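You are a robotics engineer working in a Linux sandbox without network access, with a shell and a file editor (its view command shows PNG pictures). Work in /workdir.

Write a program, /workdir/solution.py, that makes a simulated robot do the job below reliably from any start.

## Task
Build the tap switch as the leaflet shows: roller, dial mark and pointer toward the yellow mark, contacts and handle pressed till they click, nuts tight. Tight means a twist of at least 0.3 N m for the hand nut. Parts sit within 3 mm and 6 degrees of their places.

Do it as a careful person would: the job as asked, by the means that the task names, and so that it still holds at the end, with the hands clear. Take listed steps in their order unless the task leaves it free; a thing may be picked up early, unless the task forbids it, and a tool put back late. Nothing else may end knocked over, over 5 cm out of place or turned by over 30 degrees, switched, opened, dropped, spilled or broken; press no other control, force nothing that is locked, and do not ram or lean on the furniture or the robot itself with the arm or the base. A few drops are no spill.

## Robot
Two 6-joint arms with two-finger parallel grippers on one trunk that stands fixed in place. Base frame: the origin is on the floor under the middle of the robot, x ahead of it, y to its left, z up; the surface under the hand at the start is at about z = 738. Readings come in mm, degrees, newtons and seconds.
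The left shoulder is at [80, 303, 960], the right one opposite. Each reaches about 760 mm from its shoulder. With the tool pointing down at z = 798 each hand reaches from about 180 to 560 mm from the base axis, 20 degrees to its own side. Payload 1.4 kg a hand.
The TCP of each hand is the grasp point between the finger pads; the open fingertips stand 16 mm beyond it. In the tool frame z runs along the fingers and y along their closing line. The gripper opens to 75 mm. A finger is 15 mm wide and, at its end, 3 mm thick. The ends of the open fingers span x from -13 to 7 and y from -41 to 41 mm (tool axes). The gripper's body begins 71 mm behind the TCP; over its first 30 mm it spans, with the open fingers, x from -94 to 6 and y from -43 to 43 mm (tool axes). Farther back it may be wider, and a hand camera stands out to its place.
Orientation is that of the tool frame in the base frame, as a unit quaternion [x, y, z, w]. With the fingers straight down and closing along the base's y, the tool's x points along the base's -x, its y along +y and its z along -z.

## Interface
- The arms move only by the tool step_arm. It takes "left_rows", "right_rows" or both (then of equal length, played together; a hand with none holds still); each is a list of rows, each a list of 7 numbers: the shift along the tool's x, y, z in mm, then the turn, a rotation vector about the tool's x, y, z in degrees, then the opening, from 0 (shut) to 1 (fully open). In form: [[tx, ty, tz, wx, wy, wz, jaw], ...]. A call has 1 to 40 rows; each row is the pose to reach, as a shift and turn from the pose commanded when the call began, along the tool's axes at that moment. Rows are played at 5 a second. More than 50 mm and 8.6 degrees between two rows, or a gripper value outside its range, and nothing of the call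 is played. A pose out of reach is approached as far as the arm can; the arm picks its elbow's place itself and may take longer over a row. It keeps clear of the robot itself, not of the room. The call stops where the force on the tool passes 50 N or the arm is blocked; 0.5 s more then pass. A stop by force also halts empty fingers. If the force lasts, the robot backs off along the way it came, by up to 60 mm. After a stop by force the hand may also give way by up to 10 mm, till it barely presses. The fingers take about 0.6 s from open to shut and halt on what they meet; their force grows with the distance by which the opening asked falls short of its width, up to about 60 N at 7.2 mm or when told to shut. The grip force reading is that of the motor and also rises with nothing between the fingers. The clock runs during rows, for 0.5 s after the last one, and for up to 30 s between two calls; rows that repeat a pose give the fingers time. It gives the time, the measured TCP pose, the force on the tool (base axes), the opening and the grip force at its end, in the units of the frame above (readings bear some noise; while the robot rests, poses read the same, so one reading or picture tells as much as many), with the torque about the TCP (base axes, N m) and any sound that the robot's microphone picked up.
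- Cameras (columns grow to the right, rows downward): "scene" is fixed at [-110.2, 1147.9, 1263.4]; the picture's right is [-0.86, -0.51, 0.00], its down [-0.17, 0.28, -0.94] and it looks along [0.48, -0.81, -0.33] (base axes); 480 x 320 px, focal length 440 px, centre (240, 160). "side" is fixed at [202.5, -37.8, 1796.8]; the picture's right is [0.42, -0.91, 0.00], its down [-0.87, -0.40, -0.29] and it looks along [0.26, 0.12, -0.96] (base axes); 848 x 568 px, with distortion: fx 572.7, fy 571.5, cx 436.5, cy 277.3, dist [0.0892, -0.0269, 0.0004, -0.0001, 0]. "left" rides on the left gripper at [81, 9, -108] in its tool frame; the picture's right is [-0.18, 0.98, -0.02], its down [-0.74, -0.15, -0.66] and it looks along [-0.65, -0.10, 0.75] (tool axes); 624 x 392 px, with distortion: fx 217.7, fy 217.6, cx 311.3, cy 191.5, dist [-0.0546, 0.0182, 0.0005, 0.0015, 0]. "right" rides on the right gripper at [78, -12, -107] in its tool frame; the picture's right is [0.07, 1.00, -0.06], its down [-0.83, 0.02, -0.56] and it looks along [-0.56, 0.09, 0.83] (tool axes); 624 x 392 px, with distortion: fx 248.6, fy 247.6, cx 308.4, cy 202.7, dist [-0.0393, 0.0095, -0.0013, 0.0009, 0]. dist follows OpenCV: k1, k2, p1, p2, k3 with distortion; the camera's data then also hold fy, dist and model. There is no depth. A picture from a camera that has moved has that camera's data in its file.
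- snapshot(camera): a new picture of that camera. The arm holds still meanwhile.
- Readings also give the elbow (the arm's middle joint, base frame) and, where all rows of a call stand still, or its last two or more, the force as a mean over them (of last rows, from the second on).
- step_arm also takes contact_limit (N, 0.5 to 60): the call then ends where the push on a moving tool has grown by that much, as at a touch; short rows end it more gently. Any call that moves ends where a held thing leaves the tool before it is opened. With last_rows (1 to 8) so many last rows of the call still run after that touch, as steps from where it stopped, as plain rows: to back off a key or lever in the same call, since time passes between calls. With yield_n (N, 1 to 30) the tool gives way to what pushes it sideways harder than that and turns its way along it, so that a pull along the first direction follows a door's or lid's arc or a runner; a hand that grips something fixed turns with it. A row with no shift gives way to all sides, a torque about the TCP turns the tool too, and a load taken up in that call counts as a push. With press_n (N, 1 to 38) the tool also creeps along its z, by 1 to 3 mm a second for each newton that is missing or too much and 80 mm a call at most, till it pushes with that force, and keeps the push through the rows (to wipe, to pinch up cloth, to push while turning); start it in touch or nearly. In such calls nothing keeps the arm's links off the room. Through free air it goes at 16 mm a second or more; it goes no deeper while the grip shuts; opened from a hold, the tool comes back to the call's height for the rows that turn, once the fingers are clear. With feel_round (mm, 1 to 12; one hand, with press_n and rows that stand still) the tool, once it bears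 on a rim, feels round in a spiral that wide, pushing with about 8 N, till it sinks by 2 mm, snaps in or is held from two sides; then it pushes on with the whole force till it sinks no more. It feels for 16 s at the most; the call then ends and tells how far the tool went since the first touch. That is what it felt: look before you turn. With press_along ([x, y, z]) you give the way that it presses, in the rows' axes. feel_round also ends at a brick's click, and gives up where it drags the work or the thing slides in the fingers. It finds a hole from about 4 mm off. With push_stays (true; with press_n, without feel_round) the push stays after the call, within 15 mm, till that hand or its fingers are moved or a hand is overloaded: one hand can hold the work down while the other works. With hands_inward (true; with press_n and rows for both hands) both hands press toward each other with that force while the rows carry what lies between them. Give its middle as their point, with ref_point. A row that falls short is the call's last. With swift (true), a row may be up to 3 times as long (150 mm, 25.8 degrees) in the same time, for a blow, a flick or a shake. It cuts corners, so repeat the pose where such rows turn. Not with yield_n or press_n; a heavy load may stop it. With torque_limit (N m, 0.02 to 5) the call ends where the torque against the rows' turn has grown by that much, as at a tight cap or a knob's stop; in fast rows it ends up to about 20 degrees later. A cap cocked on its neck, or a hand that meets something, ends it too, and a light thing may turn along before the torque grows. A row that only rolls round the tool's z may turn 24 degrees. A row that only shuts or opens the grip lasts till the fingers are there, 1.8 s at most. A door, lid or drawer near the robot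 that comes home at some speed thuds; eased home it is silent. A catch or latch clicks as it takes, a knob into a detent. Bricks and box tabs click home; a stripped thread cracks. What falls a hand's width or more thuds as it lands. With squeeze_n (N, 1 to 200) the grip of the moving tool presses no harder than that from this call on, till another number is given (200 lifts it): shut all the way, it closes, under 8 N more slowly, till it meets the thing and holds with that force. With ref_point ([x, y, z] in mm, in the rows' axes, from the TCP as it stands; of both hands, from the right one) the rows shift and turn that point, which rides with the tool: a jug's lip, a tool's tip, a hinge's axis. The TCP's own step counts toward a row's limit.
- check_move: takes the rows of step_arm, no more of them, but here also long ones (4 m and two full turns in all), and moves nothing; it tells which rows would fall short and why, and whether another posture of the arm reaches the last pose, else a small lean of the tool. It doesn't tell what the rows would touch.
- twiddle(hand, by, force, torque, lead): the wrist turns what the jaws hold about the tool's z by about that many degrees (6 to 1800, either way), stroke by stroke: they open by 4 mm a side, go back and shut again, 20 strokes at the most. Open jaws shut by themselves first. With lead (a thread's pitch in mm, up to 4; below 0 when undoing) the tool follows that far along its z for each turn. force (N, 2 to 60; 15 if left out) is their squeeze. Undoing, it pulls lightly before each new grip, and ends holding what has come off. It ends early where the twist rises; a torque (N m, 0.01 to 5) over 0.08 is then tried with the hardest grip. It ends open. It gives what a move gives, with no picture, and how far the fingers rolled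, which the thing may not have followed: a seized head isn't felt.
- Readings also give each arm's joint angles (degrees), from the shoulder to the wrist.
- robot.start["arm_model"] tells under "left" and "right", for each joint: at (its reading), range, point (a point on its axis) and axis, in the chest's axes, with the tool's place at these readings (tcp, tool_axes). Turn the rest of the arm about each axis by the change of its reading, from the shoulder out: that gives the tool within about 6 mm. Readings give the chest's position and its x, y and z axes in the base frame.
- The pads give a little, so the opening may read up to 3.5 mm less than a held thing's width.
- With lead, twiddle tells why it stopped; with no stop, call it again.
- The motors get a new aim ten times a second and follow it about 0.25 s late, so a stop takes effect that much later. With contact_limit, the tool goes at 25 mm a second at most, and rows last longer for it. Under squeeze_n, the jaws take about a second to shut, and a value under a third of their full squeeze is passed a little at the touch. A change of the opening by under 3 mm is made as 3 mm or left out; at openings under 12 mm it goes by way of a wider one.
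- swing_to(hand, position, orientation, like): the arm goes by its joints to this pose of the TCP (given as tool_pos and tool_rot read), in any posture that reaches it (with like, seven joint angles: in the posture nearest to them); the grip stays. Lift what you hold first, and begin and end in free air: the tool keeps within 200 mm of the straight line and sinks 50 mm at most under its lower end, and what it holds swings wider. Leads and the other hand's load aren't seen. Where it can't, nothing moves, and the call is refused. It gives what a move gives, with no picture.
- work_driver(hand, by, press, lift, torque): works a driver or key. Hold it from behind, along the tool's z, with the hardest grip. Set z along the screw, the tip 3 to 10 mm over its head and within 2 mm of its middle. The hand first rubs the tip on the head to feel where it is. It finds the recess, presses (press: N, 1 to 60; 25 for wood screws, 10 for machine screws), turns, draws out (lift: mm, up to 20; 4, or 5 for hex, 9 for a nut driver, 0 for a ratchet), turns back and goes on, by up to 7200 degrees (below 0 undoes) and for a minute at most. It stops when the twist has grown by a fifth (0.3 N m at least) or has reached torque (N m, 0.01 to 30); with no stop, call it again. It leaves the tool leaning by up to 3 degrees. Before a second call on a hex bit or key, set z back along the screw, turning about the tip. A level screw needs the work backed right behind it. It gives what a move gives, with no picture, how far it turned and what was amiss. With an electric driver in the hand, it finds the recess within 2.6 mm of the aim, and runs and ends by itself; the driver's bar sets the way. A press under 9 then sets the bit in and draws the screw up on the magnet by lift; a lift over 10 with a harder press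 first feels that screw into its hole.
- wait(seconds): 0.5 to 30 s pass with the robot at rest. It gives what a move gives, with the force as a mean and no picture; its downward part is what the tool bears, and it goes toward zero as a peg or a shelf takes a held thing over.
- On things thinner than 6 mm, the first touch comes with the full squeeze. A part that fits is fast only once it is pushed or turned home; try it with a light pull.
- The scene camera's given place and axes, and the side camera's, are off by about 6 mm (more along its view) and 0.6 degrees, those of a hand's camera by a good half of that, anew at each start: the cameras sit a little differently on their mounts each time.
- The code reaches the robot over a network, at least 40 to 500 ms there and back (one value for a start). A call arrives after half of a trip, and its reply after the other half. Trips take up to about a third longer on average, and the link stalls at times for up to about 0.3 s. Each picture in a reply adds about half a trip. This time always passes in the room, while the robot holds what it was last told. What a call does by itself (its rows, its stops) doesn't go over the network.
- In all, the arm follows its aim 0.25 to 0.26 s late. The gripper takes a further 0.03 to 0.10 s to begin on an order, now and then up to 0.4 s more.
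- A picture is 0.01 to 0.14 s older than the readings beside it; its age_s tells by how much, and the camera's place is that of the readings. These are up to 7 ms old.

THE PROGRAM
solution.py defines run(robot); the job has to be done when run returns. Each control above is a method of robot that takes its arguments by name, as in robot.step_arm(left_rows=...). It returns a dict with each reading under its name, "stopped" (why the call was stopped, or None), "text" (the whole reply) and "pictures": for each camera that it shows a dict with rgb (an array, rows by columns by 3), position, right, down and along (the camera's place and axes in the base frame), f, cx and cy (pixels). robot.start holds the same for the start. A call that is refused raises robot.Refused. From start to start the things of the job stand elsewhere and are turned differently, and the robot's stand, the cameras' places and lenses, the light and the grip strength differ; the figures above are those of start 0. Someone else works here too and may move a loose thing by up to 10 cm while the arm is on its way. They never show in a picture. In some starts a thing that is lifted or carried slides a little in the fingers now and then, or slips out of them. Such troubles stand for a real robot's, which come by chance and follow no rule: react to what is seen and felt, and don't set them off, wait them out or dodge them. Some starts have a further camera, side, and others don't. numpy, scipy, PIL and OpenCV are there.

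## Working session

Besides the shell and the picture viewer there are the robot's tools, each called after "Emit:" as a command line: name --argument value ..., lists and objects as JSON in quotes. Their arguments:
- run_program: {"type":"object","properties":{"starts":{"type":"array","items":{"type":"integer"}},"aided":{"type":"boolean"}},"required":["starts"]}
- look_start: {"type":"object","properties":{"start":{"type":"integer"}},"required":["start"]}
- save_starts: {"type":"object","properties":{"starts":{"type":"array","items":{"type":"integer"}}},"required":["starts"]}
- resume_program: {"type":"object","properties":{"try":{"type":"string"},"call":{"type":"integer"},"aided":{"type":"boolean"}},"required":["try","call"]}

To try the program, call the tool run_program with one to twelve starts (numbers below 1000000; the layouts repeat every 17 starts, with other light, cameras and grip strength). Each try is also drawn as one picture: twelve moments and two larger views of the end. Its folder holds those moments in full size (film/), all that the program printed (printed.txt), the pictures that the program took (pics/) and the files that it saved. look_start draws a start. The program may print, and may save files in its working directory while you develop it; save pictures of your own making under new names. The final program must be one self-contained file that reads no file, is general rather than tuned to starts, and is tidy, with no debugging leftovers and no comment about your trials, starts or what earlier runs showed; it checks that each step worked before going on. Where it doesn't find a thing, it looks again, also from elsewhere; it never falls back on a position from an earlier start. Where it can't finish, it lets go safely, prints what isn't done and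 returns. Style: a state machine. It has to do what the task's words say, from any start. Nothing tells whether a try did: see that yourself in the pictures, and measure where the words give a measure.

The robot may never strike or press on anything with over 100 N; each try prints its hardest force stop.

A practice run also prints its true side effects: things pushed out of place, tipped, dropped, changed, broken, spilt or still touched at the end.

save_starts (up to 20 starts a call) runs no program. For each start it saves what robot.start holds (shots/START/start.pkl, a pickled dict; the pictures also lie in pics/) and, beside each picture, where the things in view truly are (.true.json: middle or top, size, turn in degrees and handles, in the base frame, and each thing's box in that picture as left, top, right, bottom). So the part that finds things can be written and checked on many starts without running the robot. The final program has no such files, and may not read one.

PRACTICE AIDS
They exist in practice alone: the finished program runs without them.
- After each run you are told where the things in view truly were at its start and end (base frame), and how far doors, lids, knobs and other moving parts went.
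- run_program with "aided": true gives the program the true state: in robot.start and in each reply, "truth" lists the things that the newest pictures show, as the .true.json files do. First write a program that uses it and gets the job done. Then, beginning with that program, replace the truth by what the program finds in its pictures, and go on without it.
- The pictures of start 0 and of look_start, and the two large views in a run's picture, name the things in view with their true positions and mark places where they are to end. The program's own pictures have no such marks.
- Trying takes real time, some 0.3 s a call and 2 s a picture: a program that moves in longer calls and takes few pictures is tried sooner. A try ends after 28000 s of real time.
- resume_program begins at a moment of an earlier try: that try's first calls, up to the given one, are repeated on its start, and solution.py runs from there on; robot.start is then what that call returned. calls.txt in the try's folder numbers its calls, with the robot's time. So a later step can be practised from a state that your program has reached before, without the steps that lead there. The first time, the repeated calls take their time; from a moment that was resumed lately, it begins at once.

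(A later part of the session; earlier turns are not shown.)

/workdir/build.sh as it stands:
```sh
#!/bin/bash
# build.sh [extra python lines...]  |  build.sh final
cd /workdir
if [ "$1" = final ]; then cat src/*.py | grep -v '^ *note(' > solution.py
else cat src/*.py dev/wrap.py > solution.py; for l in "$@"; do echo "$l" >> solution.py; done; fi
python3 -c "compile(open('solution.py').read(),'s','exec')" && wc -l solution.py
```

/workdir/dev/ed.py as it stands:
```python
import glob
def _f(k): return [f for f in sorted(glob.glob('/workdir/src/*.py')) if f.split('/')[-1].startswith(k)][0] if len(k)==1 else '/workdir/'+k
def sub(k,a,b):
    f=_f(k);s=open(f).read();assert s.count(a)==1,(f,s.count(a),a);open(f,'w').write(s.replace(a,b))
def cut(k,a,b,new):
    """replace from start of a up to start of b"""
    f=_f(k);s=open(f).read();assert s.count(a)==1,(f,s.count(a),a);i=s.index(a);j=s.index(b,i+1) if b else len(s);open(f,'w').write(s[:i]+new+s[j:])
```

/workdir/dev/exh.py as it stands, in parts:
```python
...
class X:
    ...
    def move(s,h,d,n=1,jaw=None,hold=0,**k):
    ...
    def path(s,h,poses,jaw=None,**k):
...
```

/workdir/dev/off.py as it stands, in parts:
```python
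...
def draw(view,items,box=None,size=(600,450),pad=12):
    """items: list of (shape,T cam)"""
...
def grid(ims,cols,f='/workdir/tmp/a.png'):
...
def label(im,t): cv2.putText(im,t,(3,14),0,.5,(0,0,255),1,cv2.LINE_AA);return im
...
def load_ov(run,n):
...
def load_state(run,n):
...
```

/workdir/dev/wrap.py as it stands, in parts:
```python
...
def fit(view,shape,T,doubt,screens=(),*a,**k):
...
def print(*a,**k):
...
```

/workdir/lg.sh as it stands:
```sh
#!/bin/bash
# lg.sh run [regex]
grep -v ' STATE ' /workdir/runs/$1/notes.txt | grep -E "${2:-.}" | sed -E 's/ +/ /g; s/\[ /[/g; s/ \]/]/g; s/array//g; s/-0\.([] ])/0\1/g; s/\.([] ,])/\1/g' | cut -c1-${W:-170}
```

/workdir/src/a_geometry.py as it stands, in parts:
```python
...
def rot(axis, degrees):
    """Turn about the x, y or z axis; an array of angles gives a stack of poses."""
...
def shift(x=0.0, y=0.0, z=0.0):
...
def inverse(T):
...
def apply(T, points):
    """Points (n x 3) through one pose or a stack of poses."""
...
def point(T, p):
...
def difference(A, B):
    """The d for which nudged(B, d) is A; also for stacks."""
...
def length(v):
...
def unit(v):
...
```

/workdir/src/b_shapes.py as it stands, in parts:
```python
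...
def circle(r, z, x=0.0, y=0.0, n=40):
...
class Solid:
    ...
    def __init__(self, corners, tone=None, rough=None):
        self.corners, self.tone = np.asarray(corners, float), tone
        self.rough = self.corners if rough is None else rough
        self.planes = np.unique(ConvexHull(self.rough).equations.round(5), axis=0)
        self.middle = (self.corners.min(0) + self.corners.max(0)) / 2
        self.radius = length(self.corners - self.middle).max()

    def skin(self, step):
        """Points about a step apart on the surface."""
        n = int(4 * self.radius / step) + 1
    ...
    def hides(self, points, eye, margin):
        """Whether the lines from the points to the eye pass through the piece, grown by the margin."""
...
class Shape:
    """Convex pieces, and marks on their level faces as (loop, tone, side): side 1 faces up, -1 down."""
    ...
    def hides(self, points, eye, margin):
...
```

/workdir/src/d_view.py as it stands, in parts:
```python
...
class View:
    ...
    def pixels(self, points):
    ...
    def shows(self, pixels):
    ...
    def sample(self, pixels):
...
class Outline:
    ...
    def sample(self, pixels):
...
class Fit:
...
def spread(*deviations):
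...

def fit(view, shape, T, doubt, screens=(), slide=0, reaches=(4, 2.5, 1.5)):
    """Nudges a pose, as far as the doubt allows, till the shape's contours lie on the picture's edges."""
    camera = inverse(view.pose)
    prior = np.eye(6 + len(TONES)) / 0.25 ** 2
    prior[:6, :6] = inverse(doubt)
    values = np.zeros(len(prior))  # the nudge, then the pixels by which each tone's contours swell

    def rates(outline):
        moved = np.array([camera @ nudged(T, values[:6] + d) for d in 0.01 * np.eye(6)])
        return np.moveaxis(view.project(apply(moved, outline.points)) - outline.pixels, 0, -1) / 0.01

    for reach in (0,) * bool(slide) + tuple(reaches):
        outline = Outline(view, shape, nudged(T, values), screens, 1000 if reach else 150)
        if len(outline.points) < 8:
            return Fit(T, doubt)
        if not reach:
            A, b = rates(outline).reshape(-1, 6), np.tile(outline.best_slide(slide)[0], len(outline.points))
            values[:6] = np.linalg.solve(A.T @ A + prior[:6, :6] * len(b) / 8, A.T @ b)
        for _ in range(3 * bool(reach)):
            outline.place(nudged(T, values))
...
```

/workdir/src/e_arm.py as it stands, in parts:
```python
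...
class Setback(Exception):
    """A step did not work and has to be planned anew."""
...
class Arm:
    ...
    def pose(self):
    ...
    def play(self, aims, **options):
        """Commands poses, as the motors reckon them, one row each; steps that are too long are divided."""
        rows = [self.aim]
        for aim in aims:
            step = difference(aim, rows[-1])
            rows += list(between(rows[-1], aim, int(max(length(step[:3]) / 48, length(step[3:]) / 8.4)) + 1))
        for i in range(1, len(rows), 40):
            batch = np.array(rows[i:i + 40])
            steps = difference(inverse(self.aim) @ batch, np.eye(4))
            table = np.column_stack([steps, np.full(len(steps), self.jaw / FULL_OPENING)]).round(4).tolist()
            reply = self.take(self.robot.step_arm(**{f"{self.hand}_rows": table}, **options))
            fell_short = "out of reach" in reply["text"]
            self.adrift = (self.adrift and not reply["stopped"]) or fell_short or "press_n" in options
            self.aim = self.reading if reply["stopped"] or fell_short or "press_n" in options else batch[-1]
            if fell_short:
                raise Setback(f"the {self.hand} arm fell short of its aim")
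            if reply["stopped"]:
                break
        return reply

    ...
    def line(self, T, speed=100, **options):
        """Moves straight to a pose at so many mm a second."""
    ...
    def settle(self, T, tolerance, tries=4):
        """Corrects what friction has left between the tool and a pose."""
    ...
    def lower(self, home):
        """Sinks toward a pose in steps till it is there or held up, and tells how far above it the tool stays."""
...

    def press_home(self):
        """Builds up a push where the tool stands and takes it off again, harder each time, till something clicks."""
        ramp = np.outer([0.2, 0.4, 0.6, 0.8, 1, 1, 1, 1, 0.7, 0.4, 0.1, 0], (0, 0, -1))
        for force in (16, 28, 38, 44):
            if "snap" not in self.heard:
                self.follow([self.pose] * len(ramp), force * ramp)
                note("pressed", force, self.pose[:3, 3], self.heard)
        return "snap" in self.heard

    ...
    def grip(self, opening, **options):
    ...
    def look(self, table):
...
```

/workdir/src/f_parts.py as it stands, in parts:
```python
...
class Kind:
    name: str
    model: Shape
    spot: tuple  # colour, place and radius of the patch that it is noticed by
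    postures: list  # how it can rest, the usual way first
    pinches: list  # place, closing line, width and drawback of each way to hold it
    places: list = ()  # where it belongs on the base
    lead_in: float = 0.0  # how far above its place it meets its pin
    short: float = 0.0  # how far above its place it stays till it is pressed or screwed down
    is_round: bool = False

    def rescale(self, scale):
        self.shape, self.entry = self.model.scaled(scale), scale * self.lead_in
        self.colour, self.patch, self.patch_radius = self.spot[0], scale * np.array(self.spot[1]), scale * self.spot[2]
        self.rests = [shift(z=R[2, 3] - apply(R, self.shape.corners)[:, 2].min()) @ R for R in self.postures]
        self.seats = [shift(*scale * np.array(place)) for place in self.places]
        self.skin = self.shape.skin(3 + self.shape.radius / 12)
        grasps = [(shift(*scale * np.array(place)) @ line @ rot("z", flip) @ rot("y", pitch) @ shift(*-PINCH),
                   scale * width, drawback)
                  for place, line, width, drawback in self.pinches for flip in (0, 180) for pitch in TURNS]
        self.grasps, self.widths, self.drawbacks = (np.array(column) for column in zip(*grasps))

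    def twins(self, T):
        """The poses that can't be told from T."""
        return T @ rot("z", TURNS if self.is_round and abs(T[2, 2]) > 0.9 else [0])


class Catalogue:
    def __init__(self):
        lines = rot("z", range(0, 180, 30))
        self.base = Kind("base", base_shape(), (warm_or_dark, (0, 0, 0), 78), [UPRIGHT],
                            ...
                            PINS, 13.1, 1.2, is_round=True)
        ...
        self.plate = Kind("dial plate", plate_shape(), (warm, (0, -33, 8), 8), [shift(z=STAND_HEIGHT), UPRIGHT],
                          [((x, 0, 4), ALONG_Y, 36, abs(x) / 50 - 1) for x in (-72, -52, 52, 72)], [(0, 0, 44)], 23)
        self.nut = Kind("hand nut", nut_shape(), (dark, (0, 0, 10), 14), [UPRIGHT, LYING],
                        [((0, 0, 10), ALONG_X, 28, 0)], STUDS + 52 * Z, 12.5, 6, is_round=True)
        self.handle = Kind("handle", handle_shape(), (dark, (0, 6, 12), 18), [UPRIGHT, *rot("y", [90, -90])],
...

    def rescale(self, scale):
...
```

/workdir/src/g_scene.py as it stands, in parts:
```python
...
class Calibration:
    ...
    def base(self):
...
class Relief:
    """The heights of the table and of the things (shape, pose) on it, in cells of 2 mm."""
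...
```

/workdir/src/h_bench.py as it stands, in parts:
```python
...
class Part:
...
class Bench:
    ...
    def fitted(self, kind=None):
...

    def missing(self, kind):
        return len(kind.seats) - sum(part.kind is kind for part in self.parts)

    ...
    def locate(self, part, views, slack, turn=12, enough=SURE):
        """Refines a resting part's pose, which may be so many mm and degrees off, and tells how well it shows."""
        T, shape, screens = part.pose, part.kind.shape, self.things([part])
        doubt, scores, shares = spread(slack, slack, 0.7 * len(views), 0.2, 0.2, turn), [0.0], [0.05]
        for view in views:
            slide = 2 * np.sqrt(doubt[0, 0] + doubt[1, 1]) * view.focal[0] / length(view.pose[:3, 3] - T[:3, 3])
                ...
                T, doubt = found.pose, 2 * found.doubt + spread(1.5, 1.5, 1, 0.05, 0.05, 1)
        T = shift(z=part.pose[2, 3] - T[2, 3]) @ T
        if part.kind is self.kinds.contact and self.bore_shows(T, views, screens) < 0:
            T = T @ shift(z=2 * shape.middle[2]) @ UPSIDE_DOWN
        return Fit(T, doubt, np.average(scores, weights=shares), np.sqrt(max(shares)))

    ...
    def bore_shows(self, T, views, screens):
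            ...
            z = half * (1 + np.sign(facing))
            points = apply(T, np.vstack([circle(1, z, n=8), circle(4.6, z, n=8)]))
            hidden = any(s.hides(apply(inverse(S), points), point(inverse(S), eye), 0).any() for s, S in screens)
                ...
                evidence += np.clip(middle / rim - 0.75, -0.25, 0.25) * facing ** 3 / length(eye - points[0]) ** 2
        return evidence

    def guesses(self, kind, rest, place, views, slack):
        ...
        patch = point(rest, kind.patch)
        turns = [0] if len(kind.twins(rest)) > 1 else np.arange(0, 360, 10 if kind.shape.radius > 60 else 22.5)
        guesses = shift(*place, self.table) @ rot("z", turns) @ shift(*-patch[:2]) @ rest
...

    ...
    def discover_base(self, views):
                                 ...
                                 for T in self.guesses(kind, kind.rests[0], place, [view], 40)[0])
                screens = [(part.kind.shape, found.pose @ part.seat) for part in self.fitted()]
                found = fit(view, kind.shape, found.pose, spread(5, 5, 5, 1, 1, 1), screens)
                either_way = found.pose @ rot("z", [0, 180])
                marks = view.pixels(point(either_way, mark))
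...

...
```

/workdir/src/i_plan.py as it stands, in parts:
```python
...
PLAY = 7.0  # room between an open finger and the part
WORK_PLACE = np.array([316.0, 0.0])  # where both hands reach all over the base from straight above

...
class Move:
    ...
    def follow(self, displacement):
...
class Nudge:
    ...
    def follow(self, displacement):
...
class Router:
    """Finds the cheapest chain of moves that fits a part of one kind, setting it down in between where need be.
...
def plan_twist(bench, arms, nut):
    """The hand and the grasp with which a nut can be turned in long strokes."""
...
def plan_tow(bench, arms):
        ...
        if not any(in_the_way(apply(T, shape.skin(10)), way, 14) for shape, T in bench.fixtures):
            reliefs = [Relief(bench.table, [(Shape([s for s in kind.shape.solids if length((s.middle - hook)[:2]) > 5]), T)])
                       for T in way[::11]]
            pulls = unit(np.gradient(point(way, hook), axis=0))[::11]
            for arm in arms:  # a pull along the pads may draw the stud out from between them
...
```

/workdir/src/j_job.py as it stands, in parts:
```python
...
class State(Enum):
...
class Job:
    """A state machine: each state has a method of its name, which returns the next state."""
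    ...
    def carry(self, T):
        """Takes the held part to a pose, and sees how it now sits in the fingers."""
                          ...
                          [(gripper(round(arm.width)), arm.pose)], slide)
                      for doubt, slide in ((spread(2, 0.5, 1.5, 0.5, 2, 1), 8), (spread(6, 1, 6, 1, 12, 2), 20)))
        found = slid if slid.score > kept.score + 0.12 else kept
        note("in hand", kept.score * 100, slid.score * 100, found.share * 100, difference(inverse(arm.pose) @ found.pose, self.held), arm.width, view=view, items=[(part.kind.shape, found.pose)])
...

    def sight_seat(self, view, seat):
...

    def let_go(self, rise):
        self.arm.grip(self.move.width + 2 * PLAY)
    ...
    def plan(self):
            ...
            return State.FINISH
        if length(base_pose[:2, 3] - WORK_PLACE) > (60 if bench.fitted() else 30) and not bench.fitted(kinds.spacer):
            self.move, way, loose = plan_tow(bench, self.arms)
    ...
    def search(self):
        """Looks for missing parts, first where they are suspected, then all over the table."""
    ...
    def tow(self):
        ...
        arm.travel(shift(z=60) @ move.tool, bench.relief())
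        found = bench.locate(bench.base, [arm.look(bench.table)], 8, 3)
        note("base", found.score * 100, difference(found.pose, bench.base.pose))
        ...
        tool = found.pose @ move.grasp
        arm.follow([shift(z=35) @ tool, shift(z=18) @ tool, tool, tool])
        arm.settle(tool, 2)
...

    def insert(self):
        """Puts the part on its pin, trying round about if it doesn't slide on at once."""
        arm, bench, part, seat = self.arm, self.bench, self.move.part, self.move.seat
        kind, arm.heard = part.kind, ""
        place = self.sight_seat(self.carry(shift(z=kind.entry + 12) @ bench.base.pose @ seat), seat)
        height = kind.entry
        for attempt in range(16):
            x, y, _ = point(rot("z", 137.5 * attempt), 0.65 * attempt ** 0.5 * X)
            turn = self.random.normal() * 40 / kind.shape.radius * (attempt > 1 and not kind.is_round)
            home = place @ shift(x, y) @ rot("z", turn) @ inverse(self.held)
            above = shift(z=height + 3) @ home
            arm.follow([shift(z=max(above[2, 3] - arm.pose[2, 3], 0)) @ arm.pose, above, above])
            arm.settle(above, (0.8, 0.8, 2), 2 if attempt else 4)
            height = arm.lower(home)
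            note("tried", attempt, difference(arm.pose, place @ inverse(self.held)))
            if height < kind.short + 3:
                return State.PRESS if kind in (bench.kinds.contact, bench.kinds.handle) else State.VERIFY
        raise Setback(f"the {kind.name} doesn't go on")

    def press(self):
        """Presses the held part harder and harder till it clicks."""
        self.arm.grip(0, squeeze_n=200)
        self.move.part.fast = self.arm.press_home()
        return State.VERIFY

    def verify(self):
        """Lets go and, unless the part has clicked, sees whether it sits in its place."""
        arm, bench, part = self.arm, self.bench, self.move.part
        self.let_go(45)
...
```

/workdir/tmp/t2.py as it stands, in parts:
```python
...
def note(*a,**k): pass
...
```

```bash
cd /workdir && for r in 6 7; do ./lg.sh 023_start$r 'tried|nut Move' | awk '/nut Move/{p=1}p' | tail -9 | cut -d' ' -f3-7 | xargs; done; cat > tmp/e6.py <<'EOF'
import sys; sys.path.insert(0,'dev')
from ed import *
sub('e','''    def press_home(self):''','''    def rub(self, T, reach, phase):
        """Slides to and fro through a pose under a light push, each time in another direction."""
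        t = np.arange(1, 37) / 36
        swing, way = reach * np.sin(6 * np.pi * t), np.pi * (t + phase)
        self.follow([*shift(swing * np.cos(way), swing * np.sin(way)) @ T, T], (0, 0, -PUSH))

    def press_home(self):''')
EOF
python3 tmp/e6.py; cat > dev/x1.py <<'EOF'
def _ins(self):
    global PUSH
    arm,bench,part,seat=self.arm,self.bench,self.move.part,self.move.seat;kind=part.kind
    place=self.sight_seat(self.carry(shift(z=kind.entry+12)@bench.base.pose@seat),seat);h0=place@inverse(self.held)
    for PUSH in PUSHES:
      for x,y in OFFS:
        home=shift(x,y)@h0;above=shift(z=kind.entry+4)@home
        arm.line(shift(z=max(above[2,3]-arm.pose[2,3],0))@arm.pose,40);arm.follow([above,above]);arm.settle(above,(.8,.8,2),3)
        out=[arm.lower(home)];d0=difference(arm.pose,h0)[:2]
        for k,reach in enumerate((4,5,6,7,8)):
            if out[-1]<INSIDE: break
            arm.rub(shift(z=out[-1])@home,reach,k*0.07);out.append(arm.pose[2,3]-home[2,3])
        note('X',PUSH,d0,np.array(out),difference(arm.pose,h0)[:2],arm.width)
    raise SystemExit
Job.insert=_ins
EOF
./build.sh "RESUME=('023_start13',514)" "PUSHES=(1.5,3);INSIDE=7;OFFS=[(0,0),(2,0),(0,2),(-2,0),(0,-2),(2,2),(-2,-2)]" "exec(open('/workdir/dev/x1.py').read())"
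```

```text
tried 0 [-0.4 0.7 -0.5 tried 0 [0.1 -0.6 0.5 tried 0 [-0.4 0.4 1.9 right hand nut Move 0.2 tried 0 [0.6 0.3 7.6 right hand nut Move 0.2 tried 0 [0.5 1 13.6 tried 1 [1.3 -0.8 7.8 tried 0 [0.2 0.3 -0.7
tried 0 [1 -0.3 5 left hand nut Move 0.3 tried 0 [-2.1 0.7 10.8 tried 1 [-2.4 0.1 10.4 tried 2 [0.1 0.1 10.5 tried 3 [-0.9 0 10.3 tried 4 [-0.1 0.2 10.6 tried 5 [1.2 1.3 3.9 tried 0 [0.1 1.4 -1.1
1744 solution.py
```

Emit:
resume_program --try "023_start13" --call 514 --aided true

```text
start 13: the program ran to its end; ended at 1588 s after 97 calls; force stops 0; side effects: ts nut0 is still touched; picture: runs/024_start13/film.png
truly, at the start (base frame, mm): tap switch base middle [522.0, 26.0, 785.0], turned -93.0 degrees; rotor middle [323.0, 88.0, 773.0], turned 167.0 degrees; spacer middle [298.0, 5.0, 763.0], turned 46.0 degrees; spacer middle [509.0, 249.0, 763.0], turned -28.0 degrees; dial plate middle [587.0, -213.0, 760.0], turned -92.0 degrees; fixed contact middle [495.0, -332.0, 749.0], turned -12.0 degrees; fixed contact middle [472.0, -125.0, 749.0], turned -5.0 degrees; fixed contact middle [616.0, 95.0, 749.0], turned 87.0 degrees; fixed contact middle [326.0, 173.0, 749.0], turned -88.0 degrees; fixed contact middle [418.0, -349.0, 749.0], turned 5.0 degrees; fixed contact middle [538.0, 414.0, 749.0], turned 113.0 degrees; hand nut middle [436.0, 239.0, 751.0], turned -85.0 degrees; hand nut middle [630.0, 303.0, 751.0], turned 109.0 degrees; pointer handle middle [624.0, 169.0, 753.0], turned 94.0 degrees
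truly, at the end (base frame, mm): tap switch base middle [321.0, -18.0, 785.0], turned 123.0 degrees; rotor middle [330.0, -12.0, 798.0], turned 124.0 degrees; spacer middle [358.0, -75.0, 788.0], turned 116.0 degrees; spacer middle [282.0, 39.0, 788.0], turned -82.0 degrees; dial plate middle [319.0, -18.0, 812.0], turned 123.0 degrees; fixed contact middle [306.0, -48.0, 778.0], turned 93.0 degrees; fixed contact middle [336.0, 12.0, 778.0], turned -117.0 degrees; fixed contact middle [354.0, -16.0, 778.0], turned -118.0 degrees; fixed contact middle [339.0, -46.0, 778.0], turned -119.0 degrees; fixed contact middle [287.0, -20.0, 778.0], turned -55.0 degrees; fixed contact middle [302.0, 10.0, 778.0], turned -69.0 degrees; hand nut middle [281.0, 38.0, 836.0], turned -89.0 degrees; hand nut middle [630.0, 303.0, 751.0], turned 109.0 degrees; pointer handle middle [624.0, 169.0, 753.0], turned 94.0 degrees
```

```bash
cd /workdir && ./lg.sh 024_start13 'X|in hand|base' | cut -d' ' -f3-
```

```text
in hand 79.2 84.8 68.1 [-0.2 -0.2 0 0 -1.2 0] 25.4 [ov2]
base 76.8 33.7 [-0.4 0.1 -0.8 0.1 -0.2 0] [ov3]
X 1.5 [0.3 -0.7] [10.2 5.7] [1.2 0.7] 25.4
X 1.5 [2 0.3] [9.5 5.5] [1.8 1.3] 25.4
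X 1.5 [-0.1 2] [10.5 10.9 10.8 6] [1.3 1.2] 25.4
X 1.5 [-1.9 0.6] [10.4 10.7 10.8 10.7 10.9 10.8] [-1.1 2.5] 25.4
X 1.5 [0.2 -3] [10.4 10.7 10.9 5.8] [1.3 0.5] 25.4
X 1.5 [1.9 1.3] [5.1] [1.9 1.3] 25.2
X 1.5 [-2.3 -2.9] [10.7 11 5.9] [0.7 0.7] 25.2
X 3 [0.3 0] [10.7 5.5] [1.4 1.3] 25.2
X 3 [1.6 -0.9] [10.5 5.6] [2.3 2] 25.1
X 3 [1 1] [9.4 5.5] [1.3 1.9] 25.1
X 3 [-1.4 -0.1] [10.4 10.4 10.4 10.4 5.5] [0.6 1.3] 25.1
X 3 [0.6 -2.1] [10.5 10.6 10.5 5.8] [0.8 1.2] 25.1
X 3 [2 1.5] [5.2] [2 1.5] 25.1
X 3 [-2 -1.6] [10.6 10.8 10.8 10.8 10.8 10.7] [-1.3 -0.2] 25.1
```

```bash
cd /workdir && cat > tmp/t3.py <<'EOF'
exec(open('dev/off.py').read());import re
def note(*a,**k): pass
ims=[];rows=[]
for R in ['023_start36','023_start5','023_start6','023_start7','023_start13','017_start9','017_start12']:
  out=[]
  for l in open(f'runs/{R}/notes.txt'):
    m=re.search(r'\[ov(\d+)',l)
    if not m or 'contact Move' not in l: continue
    d=load_ov(R,m[1]);view=d['v'];sh,T=d['items'][-1];half=sh.middle[2]
    eye=view.pose[:3,3];facing=unit(point(inverse(T),eye)-half*Z)[2];z=half*(1+np.sign(facing))
    pts=apply(T,np.vstack([circle(1,z,n=8),circle(4.6,z,n=8)]));mid,rim=view.sample(view.pixels(pts))[:,0].reshape(2,-1).mean(1)
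    out.append('%s%.2f:%.2f'%('U' if abs(T[2,2])>.9 else '',facing,mid/rim))
    if R=='023_start7' and int(m[1]) in (2,3,4,5,6,10,11,12,13): ims.append(label(draw(view,[(sh,T)],size=(240,200),pad=6),m[1]+' '+out[-1]))
  print(R,*out)
grid(ims,4)
EOF
python3 tmp/t3.py
```

```text
023_start36 0.87:0.97 U0.91:0.92 0.86:0.99 -0.86:0.66 -0.39:0.68 0.87:0.95 U0.90:0.87 -0.42:0.84 0.87:0.90 U0.91:1.00 -0.40:0.62 0.86:0.93 U0.91:0.99 0.41:0.96 0.86:0.99 U0.91:1.06 0.59:0.84 -0.86:0.37 -0.40:0.43 0.86:0.94 U0.91:1.03
023_start5 0.88:0.95 U0.90:1.07 0.87:0.78 U-0.90:0.66 0.88:0.95 U0.89:1.03 -0.41:0.29 0.88:0.92 U0.89:0.84 -0.60:0.30 0.87:0.84 U0.90:1.06 U-0.45:0.27 0.87:0.96 U0.90:1.09 0.07:0.88 0.87:0.97 U0.90:1.08
023_start6 0.86:1.00 U0.91:0.90 0.88:0.86 U0.89:1.04 0.47:0.72 -0.88:0.37 -0.44:0.67 0.86:0.89 U0.91:0.93 -0.60:0.32 0.86:0.90 U0.91:0.90 0.42:0.97 0.88:0.91 U0.90:1.05 -0.44:1.03 -0.87:0.32 0.86:0.88 U0.91:0.98
023_start7 -0.88:0.45 0.88:0.99 U0.90:0.85 U-0.91:0.75 0.46:0.96 -0.88:0.44 -0.43:0.40 0.87:0.96 U0.90:1.10 -0.55:0.24 0.88:0.89 U0.90:1.02 -0.61:0.12 0.86:0.97 U0.90:1.08 0.45:1.35 -0.87:0.35 -0.44:0.45 0.86:0.95 U0.90:1.08 U-0.49:0.83 0.88:0.89 U0.90:0.99 -0.87:0.21 0.87:0.97 U0.90:1.11
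023_start13 0.87:0.91 U-0.90:0.69 0.87:0.86 U0.90:0.90 0.88:0.85 U0.90:0.91 0.46:0.91 0.87:0.91 U0.90:0.99 0.44:0.90 0.87:0.86 U0.90:1.11 U-0.49:1.08 -0.86:0.32 -0.42:0.67 0.87:0.90 U0.89:0.86 -0.09:0.84 0.87:0.85 U0.91:1.02
017_start9 0.85:0.99 0.86:0.88 U0.92:1.02 U0.91:0.85 0.85:1.04 U0.91:1.08 0.86:1.00 -0.38:0.65 0.85:0.98 U0.91:1.05 0.43:0.94 0.86:0.93 U0.91:1.03 0.61:0.93 0.85:1.00 U0.91:1.08
017_start12 0.87:0.95 0.87:0.94 -0.40:0.72 U0.91:0.85 U0.91:0.99 0.87:0.97 U0.91:1.10 0.87:0.99 -0.86:0.43 0.45:0.96 0.87:1.01 U0.90:1.06 -0.41:1.10 0.87:0.97 U0.91:1.03 -0.40:0.55 0.87:0.97 U0.91:1.04
```

View /workdir/tmp/a.png

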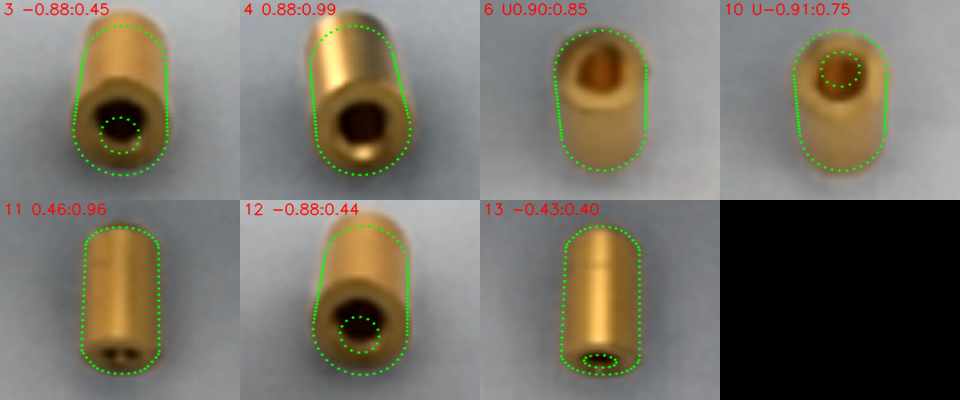

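```bash
cd /workdir && cat > tmp/t3.py <<'EOF'
exec(open('dev/off.py').read());import re
def note(*a,**k): pass
rows=[]
for R in ['023_start36','023_start5','023_start6','023_start7','023_start13','017_start9','017_start12','017_start3','017_start14','016_start11']:
  for l in open(f'runs/{R}/notes.txt'):
    m=re.search(r'\[ov(\d+)',l)
    if not m or 'contact Move' not in l and 'contact Nudge' not in l: continue
    try: d=load_ov(R,m[1])
    except Exception: continue
    view=d['v'];sh=d['items'][-1][0];f=fit(*d['args']);T=f.pose;half=sh.middle[2]
    if f.score<.45: continue
    eye=view.pose[:3,3];facing=unit(point(inverse(T),eye)-half*Z)[2];z=half*(1+np.sign(facing))
    pts=apply(T,np.vstack([circle(1.3,z,n=8),circle(4.6,z,n=8)]));mid,rim=view.sample(view.pixels(pts))[:,1].reshape(2,-1).mean(1)
    if abs(facing)>.3: rows.append((mid/rim,abs(facing),label(draw(view,[(sh,T)],size=(120,110),pad=3),'%.2f %.2f'%(mid/rim,abs(facing)))))
rows.sort(key=lambda r:r[0])
print('steep',np.array([r[0] for r in rows if r[1]>.55])[:45]);print('flat',np.array([r[0] for r in rows if r[1]<=.55]))
grid([r[2] for r in rows if .42<r[0]<.87][:30],10)
EOF
python3 tmp/t3.py
```

```text
steep [0.05 0.07 0.09 0.18 0.19 0.22 0.27 0.28 0.29 0.29 0.32 0.35 0.36 0.39 0.4  0.4  0.4  0.41 0.44 0.47 0.47 0.49 0.54 0.59 0.66 0.69 0.8  0.81 0.82 0.84 0.85 0.85 0.85 0.85 0.85 0.86 0.86 0.86 0.86
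 0.87 0.87 0.87 0.87 0.87 0.87]
flat [0.19 0.26 0.32 0.39 0.41 0.41 0.46 0.51 0.54 0.55 0.58 0.58 0.59 0.64 0.64 0.64 0.65 0.67 0.67 0.76 0.85 0.85 0.87 0.89 0.94 0.94 0.94 0.96 0.99 1.   1.09 1.23]
```

View /workdir/tmp/a.png

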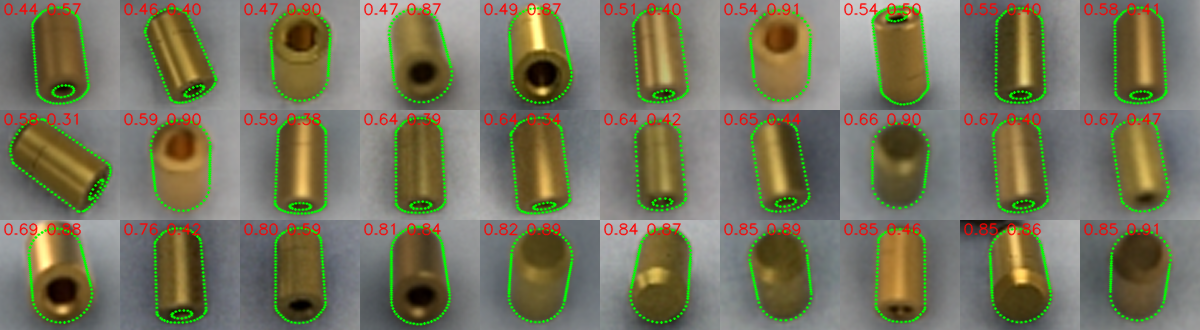

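```bash
cd /workdir && python3 - <<'EOF'
s=open('tmp/t3.py').read()
a=s.index("    pts=apply");b=s.index("    if abs(facing)")
s=s[:a]+"""    pts=apply(T@shift(*np.mgrid[-2:3,-2:3].reshape(2,-1)),np.vstack([circle(1,z,n=10),circle(4.4,z,n=10)]));g=view.sample(view.pixels(pts))[...,1]
    mid=(g[:,:10].mean(1)/np.percentile(g[:,10:],20,axis=1)).min();rim=1
"""+s[b:].replace('.42<r[0]<.87][:30]','.5<r[0]<.97][:30]').replace('[:45]','[:36]')
open('tmp/t3.py','w').write(s)
EOF
python3 tmp/t3.py
```

```text
steep [0.03 0.03 0.03 0.04 0.04 0.05 0.05 0.05 0.06 0.06 0.07 0.09 0.1  0.1  0.12 0.12 0.13 0.13 0.13 0.16 0.17 0.17 0.2  0.24 0.46 0.5  0.61 0.76 0.77 0.78 0.79 0.8  0.83 0.84 0.84 0.84]
flat [0.1  0.11 0.17 0.18 0.2  0.33 0.34 0.36 0.47 0.48 0.5  0.53 0.54 0.55 0.59 0.6  0.6  0.62 0.64 0.67 0.72 0.75 0.81 0.89 0.9  0.93 0.93 0.95 0.96 0.97 0.98 1.05]
```

View /workdir/tmp/a.png

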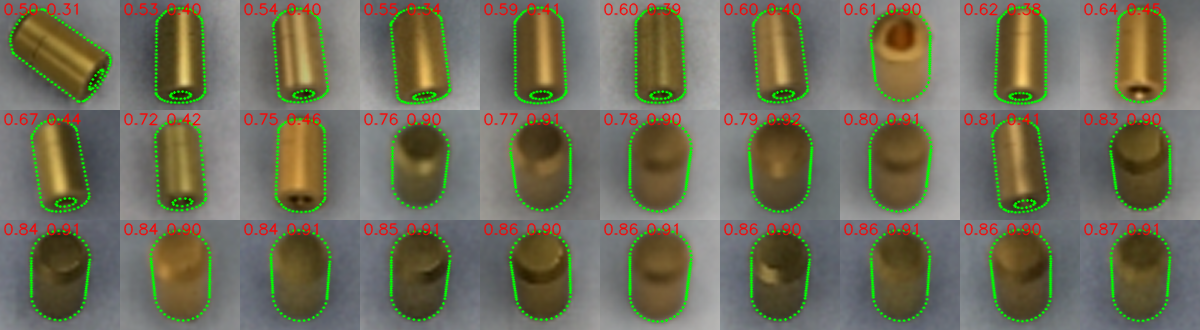

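```bash
cd /workdir && cat > tmp/e7.py <<'EOF'
import sys; sys.path.insert(0,'dev')
from ed import *
sub('b','''        self.radius = length(self.corners - self.middle).max()

    def scaled''','''        self.radius = length(self.corners - self.middle).max()
        self.is_big = self.radius > 60

    def scaled''')
sub('d','''slide=0, reaches=(4, 2.5, 1.5)):''','''slide=0, reaches=None):''')
sub('d','''    camera = inverse(view.pose)
''','''    camera, reaches = inverse(view.pose), reaches or (10, 6) * bool(slide and shape.is_big) + (4, 2.5, 1.5)
''')
sub('d','''(0,) * bool(slide) + tuple(reaches)''','''(0,) * bool(slide) + reaches''')
sub('h','10 if kind.shape.radius > 60 else','10 if kind.shape.is_big else')
sub('h','''        doubt, scores, shares = spread(slack, slack, 0.7 * len(views), 0.2, 0.2, turn), [0.0], [0.05]
''','''        rise, tilt = (4, 0.7) if shape.is_big else (0.7 * len(views), 0.2)  # only a big thing's size tells its height
        doubt, scores, shares = spread(slack, slack, rise, tilt, tilt, turn), [0.0], [0.05]
''')
sub('h','''        T = shift(z=part.pose[2, 3] - T[2, 3]) @ T
''','''        level = shift(z=0 if shape.is_big else part.pose[2, 3] - T[2, 3])
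''')
sub('h','return Fit(T, doubt, np.average','return Fit(level @ T, doubt, np.average')
cut('h','''            points = apply(T, np.vstack([circle(1, z, n=8)''','''        return evidence''','''            rings = np.vstack([circle(1, z, n=10), circle(4.4, z, n=10)])
            points = apply(T, rings)
            hidden = any(s.hides(apply(inverse(S), points), point(inverse(S), eye), 0).any() for s, S in screens)
            if abs(facing) > 0.25 + 0.3 / len(views) and view.shows(view.pixels(points)).all() and not hidden:
                green = view.sample(view.pixels(apply(T @ shift(*np.mgrid[-2:3, -2:3].reshape(2, -1)), rings)))[..., 1]
                darkest = (green[:, :10].mean(1) / (np.percentile(green[:, 10:], 20, axis=1) + 1e-3)).min()
                evidence += np.clip(darkest - 0.69, -0.35, 0.2) * facing ** 3 / length(eye - points[0]) ** 2
''')
sub('j','spread(6, 1, 6, 1, 12, 2), 20','spread(6, 4, 6, 1, 12, 4), 20')
sub('j','kept.score + 0.12','kept.score + 0.2')
cut('j','''        found = bench.locate(bench.base,''','''        arm.follow([shift(z=35) @ tool''','''        tool = self.sight_seat(arm.look(bench.table), move.grasp)
''')
cut('e','''    def rub(self''','''    def press_home''','''    def rub(self, T, reach):
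        """Slides to and fro through a pose under a light push, each time in another direction."""
        t = np.linspace(0, np.pi, 37)[1:]
        swing = reach * np.sin(6 * t)
        self.follow([*shift(swing * np.cos(t), swing * np.sin(t)) @ T, T], (0, 0, -2))

''')
cut('j','''    def insert(self):''','''    def press(self):''','''    def insert(self):
        """Puts the part on its pin, feeling round about for it if it doesn't slide on at once."""
        arm, bench, kind, seat = self.arm, self.bench, self.move.part.kind, self.move.seat
        arm.heard = ""
        view = self.carry(shift(z=kind.entry + 12) @ bench.base.pose @ seat)
        place = self.sight_seat(view, seat)
        if kind is bench.kinds.nut:  # it sinks so little that the stud's height has to be felt first
            sight = unit(view.pose[:3, 3] - place[:3, 3])
            error = self.touch(place @ inverse(self.held) @ shift(y=5), kind.entry + 2) - kind.entry
            note("probed", error)
            place = shift(*np.clip(error, -4, 4) * sight / sight[2]) @ place
        height, sunk = kind.entry, kind.short + min(5, (kind.entry - kind.short) / 2)
        for attempt in range(3 if kind is bench.kinds.contact else 9):
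            x, y, _ = point(rot("z", 137.5 * attempt), 1.3 * attempt ** 0.5 * X)
            turn = self.random.normal() * 40 / kind.shape.radius * (attempt > 1 and not kind.is_round)
            home = place @ shift(x, y) @ rot("z", turn) @ inverse(self.held)
            height = self.touch(home, height)
            note("tried", attempt, difference(arm.pose, place @ inverse(self.held)))
            if height > sunk:
                arm.rub(shift(z=height) @ home, 5)
                height = arm.lower(shift(*difference(arm.pose, home)[:2]) @ home)
                note("rubbed", attempt, difference(arm.pose, place @ inverse(self.held)))
            if height < sunk and length(difference(arm.pose @ self.held, place)[:2]) < 6:
                return State.PRESS if kind in (bench.kinds.contact, bench.kinds.handle) else State.VERIFY
            height = max(height, kind.entry - 2)
        raise Setback(f"the {kind.name} doesn't go on")

''')
sub('j','''    def let_go(self, rise):''','''    def touch(self, home, height):
        """Brings the tool over a pose, just clear of a height, and lowers it. Tells how far above the pose it stays."""
        arm, above = self.arm, shift(z=height + 3) @ home
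        arm.follow([shift(z=max(above[2, 3] - arm.pose[2, 3], 0)) @ arm.pose, above, above])
        arm.settle(above, (0.8, 0.8, 2), 3)
        return arm.lower(home)

    def let_go(self, rise):''')
sub('f','''        self.shape, self.entry = self.model.scaled(scale), scale * self.lead_in
''','''        self.shape, self.entry, self.short = self.model.scaled(scale), scale * self.lead_in, scale * self.stand_off
''')
sub('f','''    short: float = 0.0 ''','''    stand_off: float = 0.0 ''')
sub('f','12.5, 6, is_round','12.5, 6.7, is_round')
sub('f','[(0, 0, 44)], 23)','[(0, 0, 44)], 23)')
sub('e','''            if fell_short:
                raise Setback(f"the {self.hand} arm fell short of its aim")
''','''            if fell_short:
                raise Setback(f"the {self.hand} arm fell short of its aim")
            if "left the tool" in reply["text"] and not self.jaw:
                raise Setback(f"the {self.hand} hand lost its hold")
''')
EOF
python3 tmp/e7.py && cat > tmp/t4.py <<'EOF'
exec(open('dev/off.py').read());import re
def note(*a,**k): pass
n=0
for R in ['023_start36','023_start5','023_start6','023_start7','023_start13']:
  sc=[]
  for l in open(f'runs/{R}/notes.txt'):
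    m=re.search(r's base .*\[ov(\d+)',l)
    if not m: continue
    d=load_ov(R,m[1]);a=fit(*d['args']);b=fit(*d['args'],(4,2.5,1.5));e=difference(a.pose,b.pose);sc.append(int(a.score*100))
    if abs(e).max()>.4: print(R,m[1],round(a.score,2),round(b.score,2),e)
  print(sc)
EOF
python3 tmp/t4.py; for r in 5 6 7; do ./lg.sh 023_start$r stroke | awk '{if($4=="0")n++; else printf "%s ", int($8)} END{print "| long strokes",n}'; ./lg.sh 023_start$r 'towed|PRINT|pressed (28|38|44)' | cut -d' ' -f3- | cut -c1-60 | xargs; done
```

```text
[86, 88, 85, 88, 88, 84, 88, 86, 85]
[91, 78, 85, 88, 87, 85, 88, 86, 79, 80, 81, 75, 82, 90, 86]
[84, 72, 88, 84, 69, 84, 81, 79, 85, 85, 80, 85, 83, 85, 74]
[89, 89, 83, 85, 85, 81, 82, 87, 88, 86, 91, 87, 87, 90, 86, 89]
[84, 82, 76, 82, 81, 75, 86, 86, 83, 81, 79]
31 44 52 63 30 56 57 57 60 | long strokes 22
towed [2.5 -3 -14.1 -0.8 -0.4 -1.1] 7.2 towed [-3.8 -9.7 -9.9 -2.5 0 0.7] 6.8 [316 0] 4.4 pressed 28 [304.9 -23.2 795] snap
33 55 45 53 57 46 50 42 50 50 55 39 33 57 57 60 | long strokes 20
towed [-6.6 3.3 -13.9 0.2 1 1.6] 7.3 towed [-6.8 -9.4 -9.3 -2 2.1 -1] 7.4 [316 0] -23.4 pressed 28 [269.5 -35.8 796.4] snap pressed 28 [299.2 22.4 795.6] snap pressed 28 [303.4 -50.6 797.1] snap pressed 28 [266.2 1 796.6] snap pressed 28 [333.3 7 796.3] snap pressed 28 [336.1 -33.4 796.5] snap
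29 44 49 55 51 66 30 42 46 52 66 | long strokes 18
towed [6.2 5.5 -10.2 2.1 -1.2 1.4] 7.0 towed [2.8 9.1 -9.9 2.4 -1.1 0.3] 7.0 [316 0] -146.4 towed [-6.3 4.6 -1.2 0.2 0.7 0.6] 7.3 towed [-5.5 4 -1 0.2 0.5 0.6] 7.3 [316 0] -166.1 PRINT INSERT: the contactxargs: unmatched single quote; by default quotes are special to xargs unless you use the -0 option
```

```bash
cd /workdir && cat > tmp/t5.py <<'EOF'
exec(open('dev/off.py').read())
def note(*a,**k): pass
job=load_state('023_start13',514);B=job.bench;B.kinds.rescale(1.07);K=B.kinds
for table in (730,750):
 B.calibration.table=table
 for y in (0,28):
  for hd in (0,40):
    out=[]
    for x in range(270,371,10):
        B.base.pose=shift(x,y,table+29)@rot('z',hd);B.parts=[];B.fixtures=[];sw=[]
        for s in K.nut.seats: sw.append(int(plan_twist(B,job.arms,Part(K.nut,None,s)).sweep))
        ok=''
        for k in (K.spacer,K.nut):
            for s in k.seats:
                B.parts=[Part(k,None,s)];ok+='' if np.isfinite(Router(B,job.arms,k,B.base.pose).onward.min()) else k.name[0]
        out.append('%d:%d/%d%s'%(x,*sw,ok))
    print(table,y,hd,*out)
EOF
python3 tmp/t5.py
```

```text
730 0 0 270:240/0sh 280:240/0 290:240/40 300:235/90 310:235/180 320:240/240 330:80/240 340:65/240 350:55/240 360:40/240 370:35/240
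730 0 40 270:235/40 280:240/80 290:240/170 300:240/235 310:240/240 320:235/240 330:235/240 340:240/235 350:240/240 360:240/240 370:235/240
730 28 0 270:235/0sh 280:235/0 290:240/40 300:240/90 310:240/185 320:235/240 330:235/240 340:235/240 350:85/240 360:70/240 370:55/240
730 28 40 270:240/40 280:240/80 290:240/175 300:240/240 310:240/240 320:240/235 330:240/240 340:235/240 350:235/240 360:240/235 370:240/235
750 0 0 270:240/0sh 280:240/0 290:240/60 300:235/130 310:235/240 320:80/240 330:70/240 340:55/240 350:45/240 360:40/240 370:25/240
750 0 40 270:235/50 280:240/110 290:240/240 300:240/235 310:240/240 320:235/240 330:235/240 340:240/235 350:240/240 360:240/240 370:105/240
750 28 0 270:235/0sh 280:235/0 290:240/60 300:240/130 310:240/245 320:235/240 330:235/240 340:85/240 350:70/240 360:60/240 370:45/240
750 28 40 270:240/50 280:240/110 290:240/240 300:240/240 310:240/240 320:240/235 330:240/240 340:235/240 350:235/240 360:240/235 370:240/235
```

```bash
cd /workdir && cat > tmp/e8.py <<'EOF'
import sys; sys.path.insert(0,'dev')
from ed import *
sub('i','np.array([316.0, 0.0])','np.array([325.0, 0.0])')
sub('j','> (60 if bench.fitted() else 30) and','> 30 and')
cut('i','''            reliefs = [Relief(bench.table, [(Shape(''','''            pulls = unit(''','''            rest = Shape([solid for solid in kind.shape.solids if length((solid.middle - hook)[:2]) > 5])
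            reliefs = [Relief(bench.table, [(rest, T), *bench.riders(T)]) for T in way[::11]]
''')
sub('h','''    def missing(self, kind):''','''    def riders(self, T):
        """The fitted parts as they would stand if the base had a pose."""
        return [(part.kind.shape, T @ part.seat) for part in self.fitted()]

    def missing(self, kind):''')
sub('h','''                screens = [(part.kind.shape, found.pose @ part.seat) for part in self.fitted()]
                found = fit(view, kind.shape, found.pose, spread(5, 5, 5, 1, 1, 1), screens)
''','''                found = fit(view, kind.shape, found.pose, spread(5, 5, 5, 1, 1, 1), self.riders(found.pose))
''')
EOF
python3 tmp/e8.py && ./build.sh "STOP=lambda job: job.patience<50"
```

```text
1762 solution.py
```

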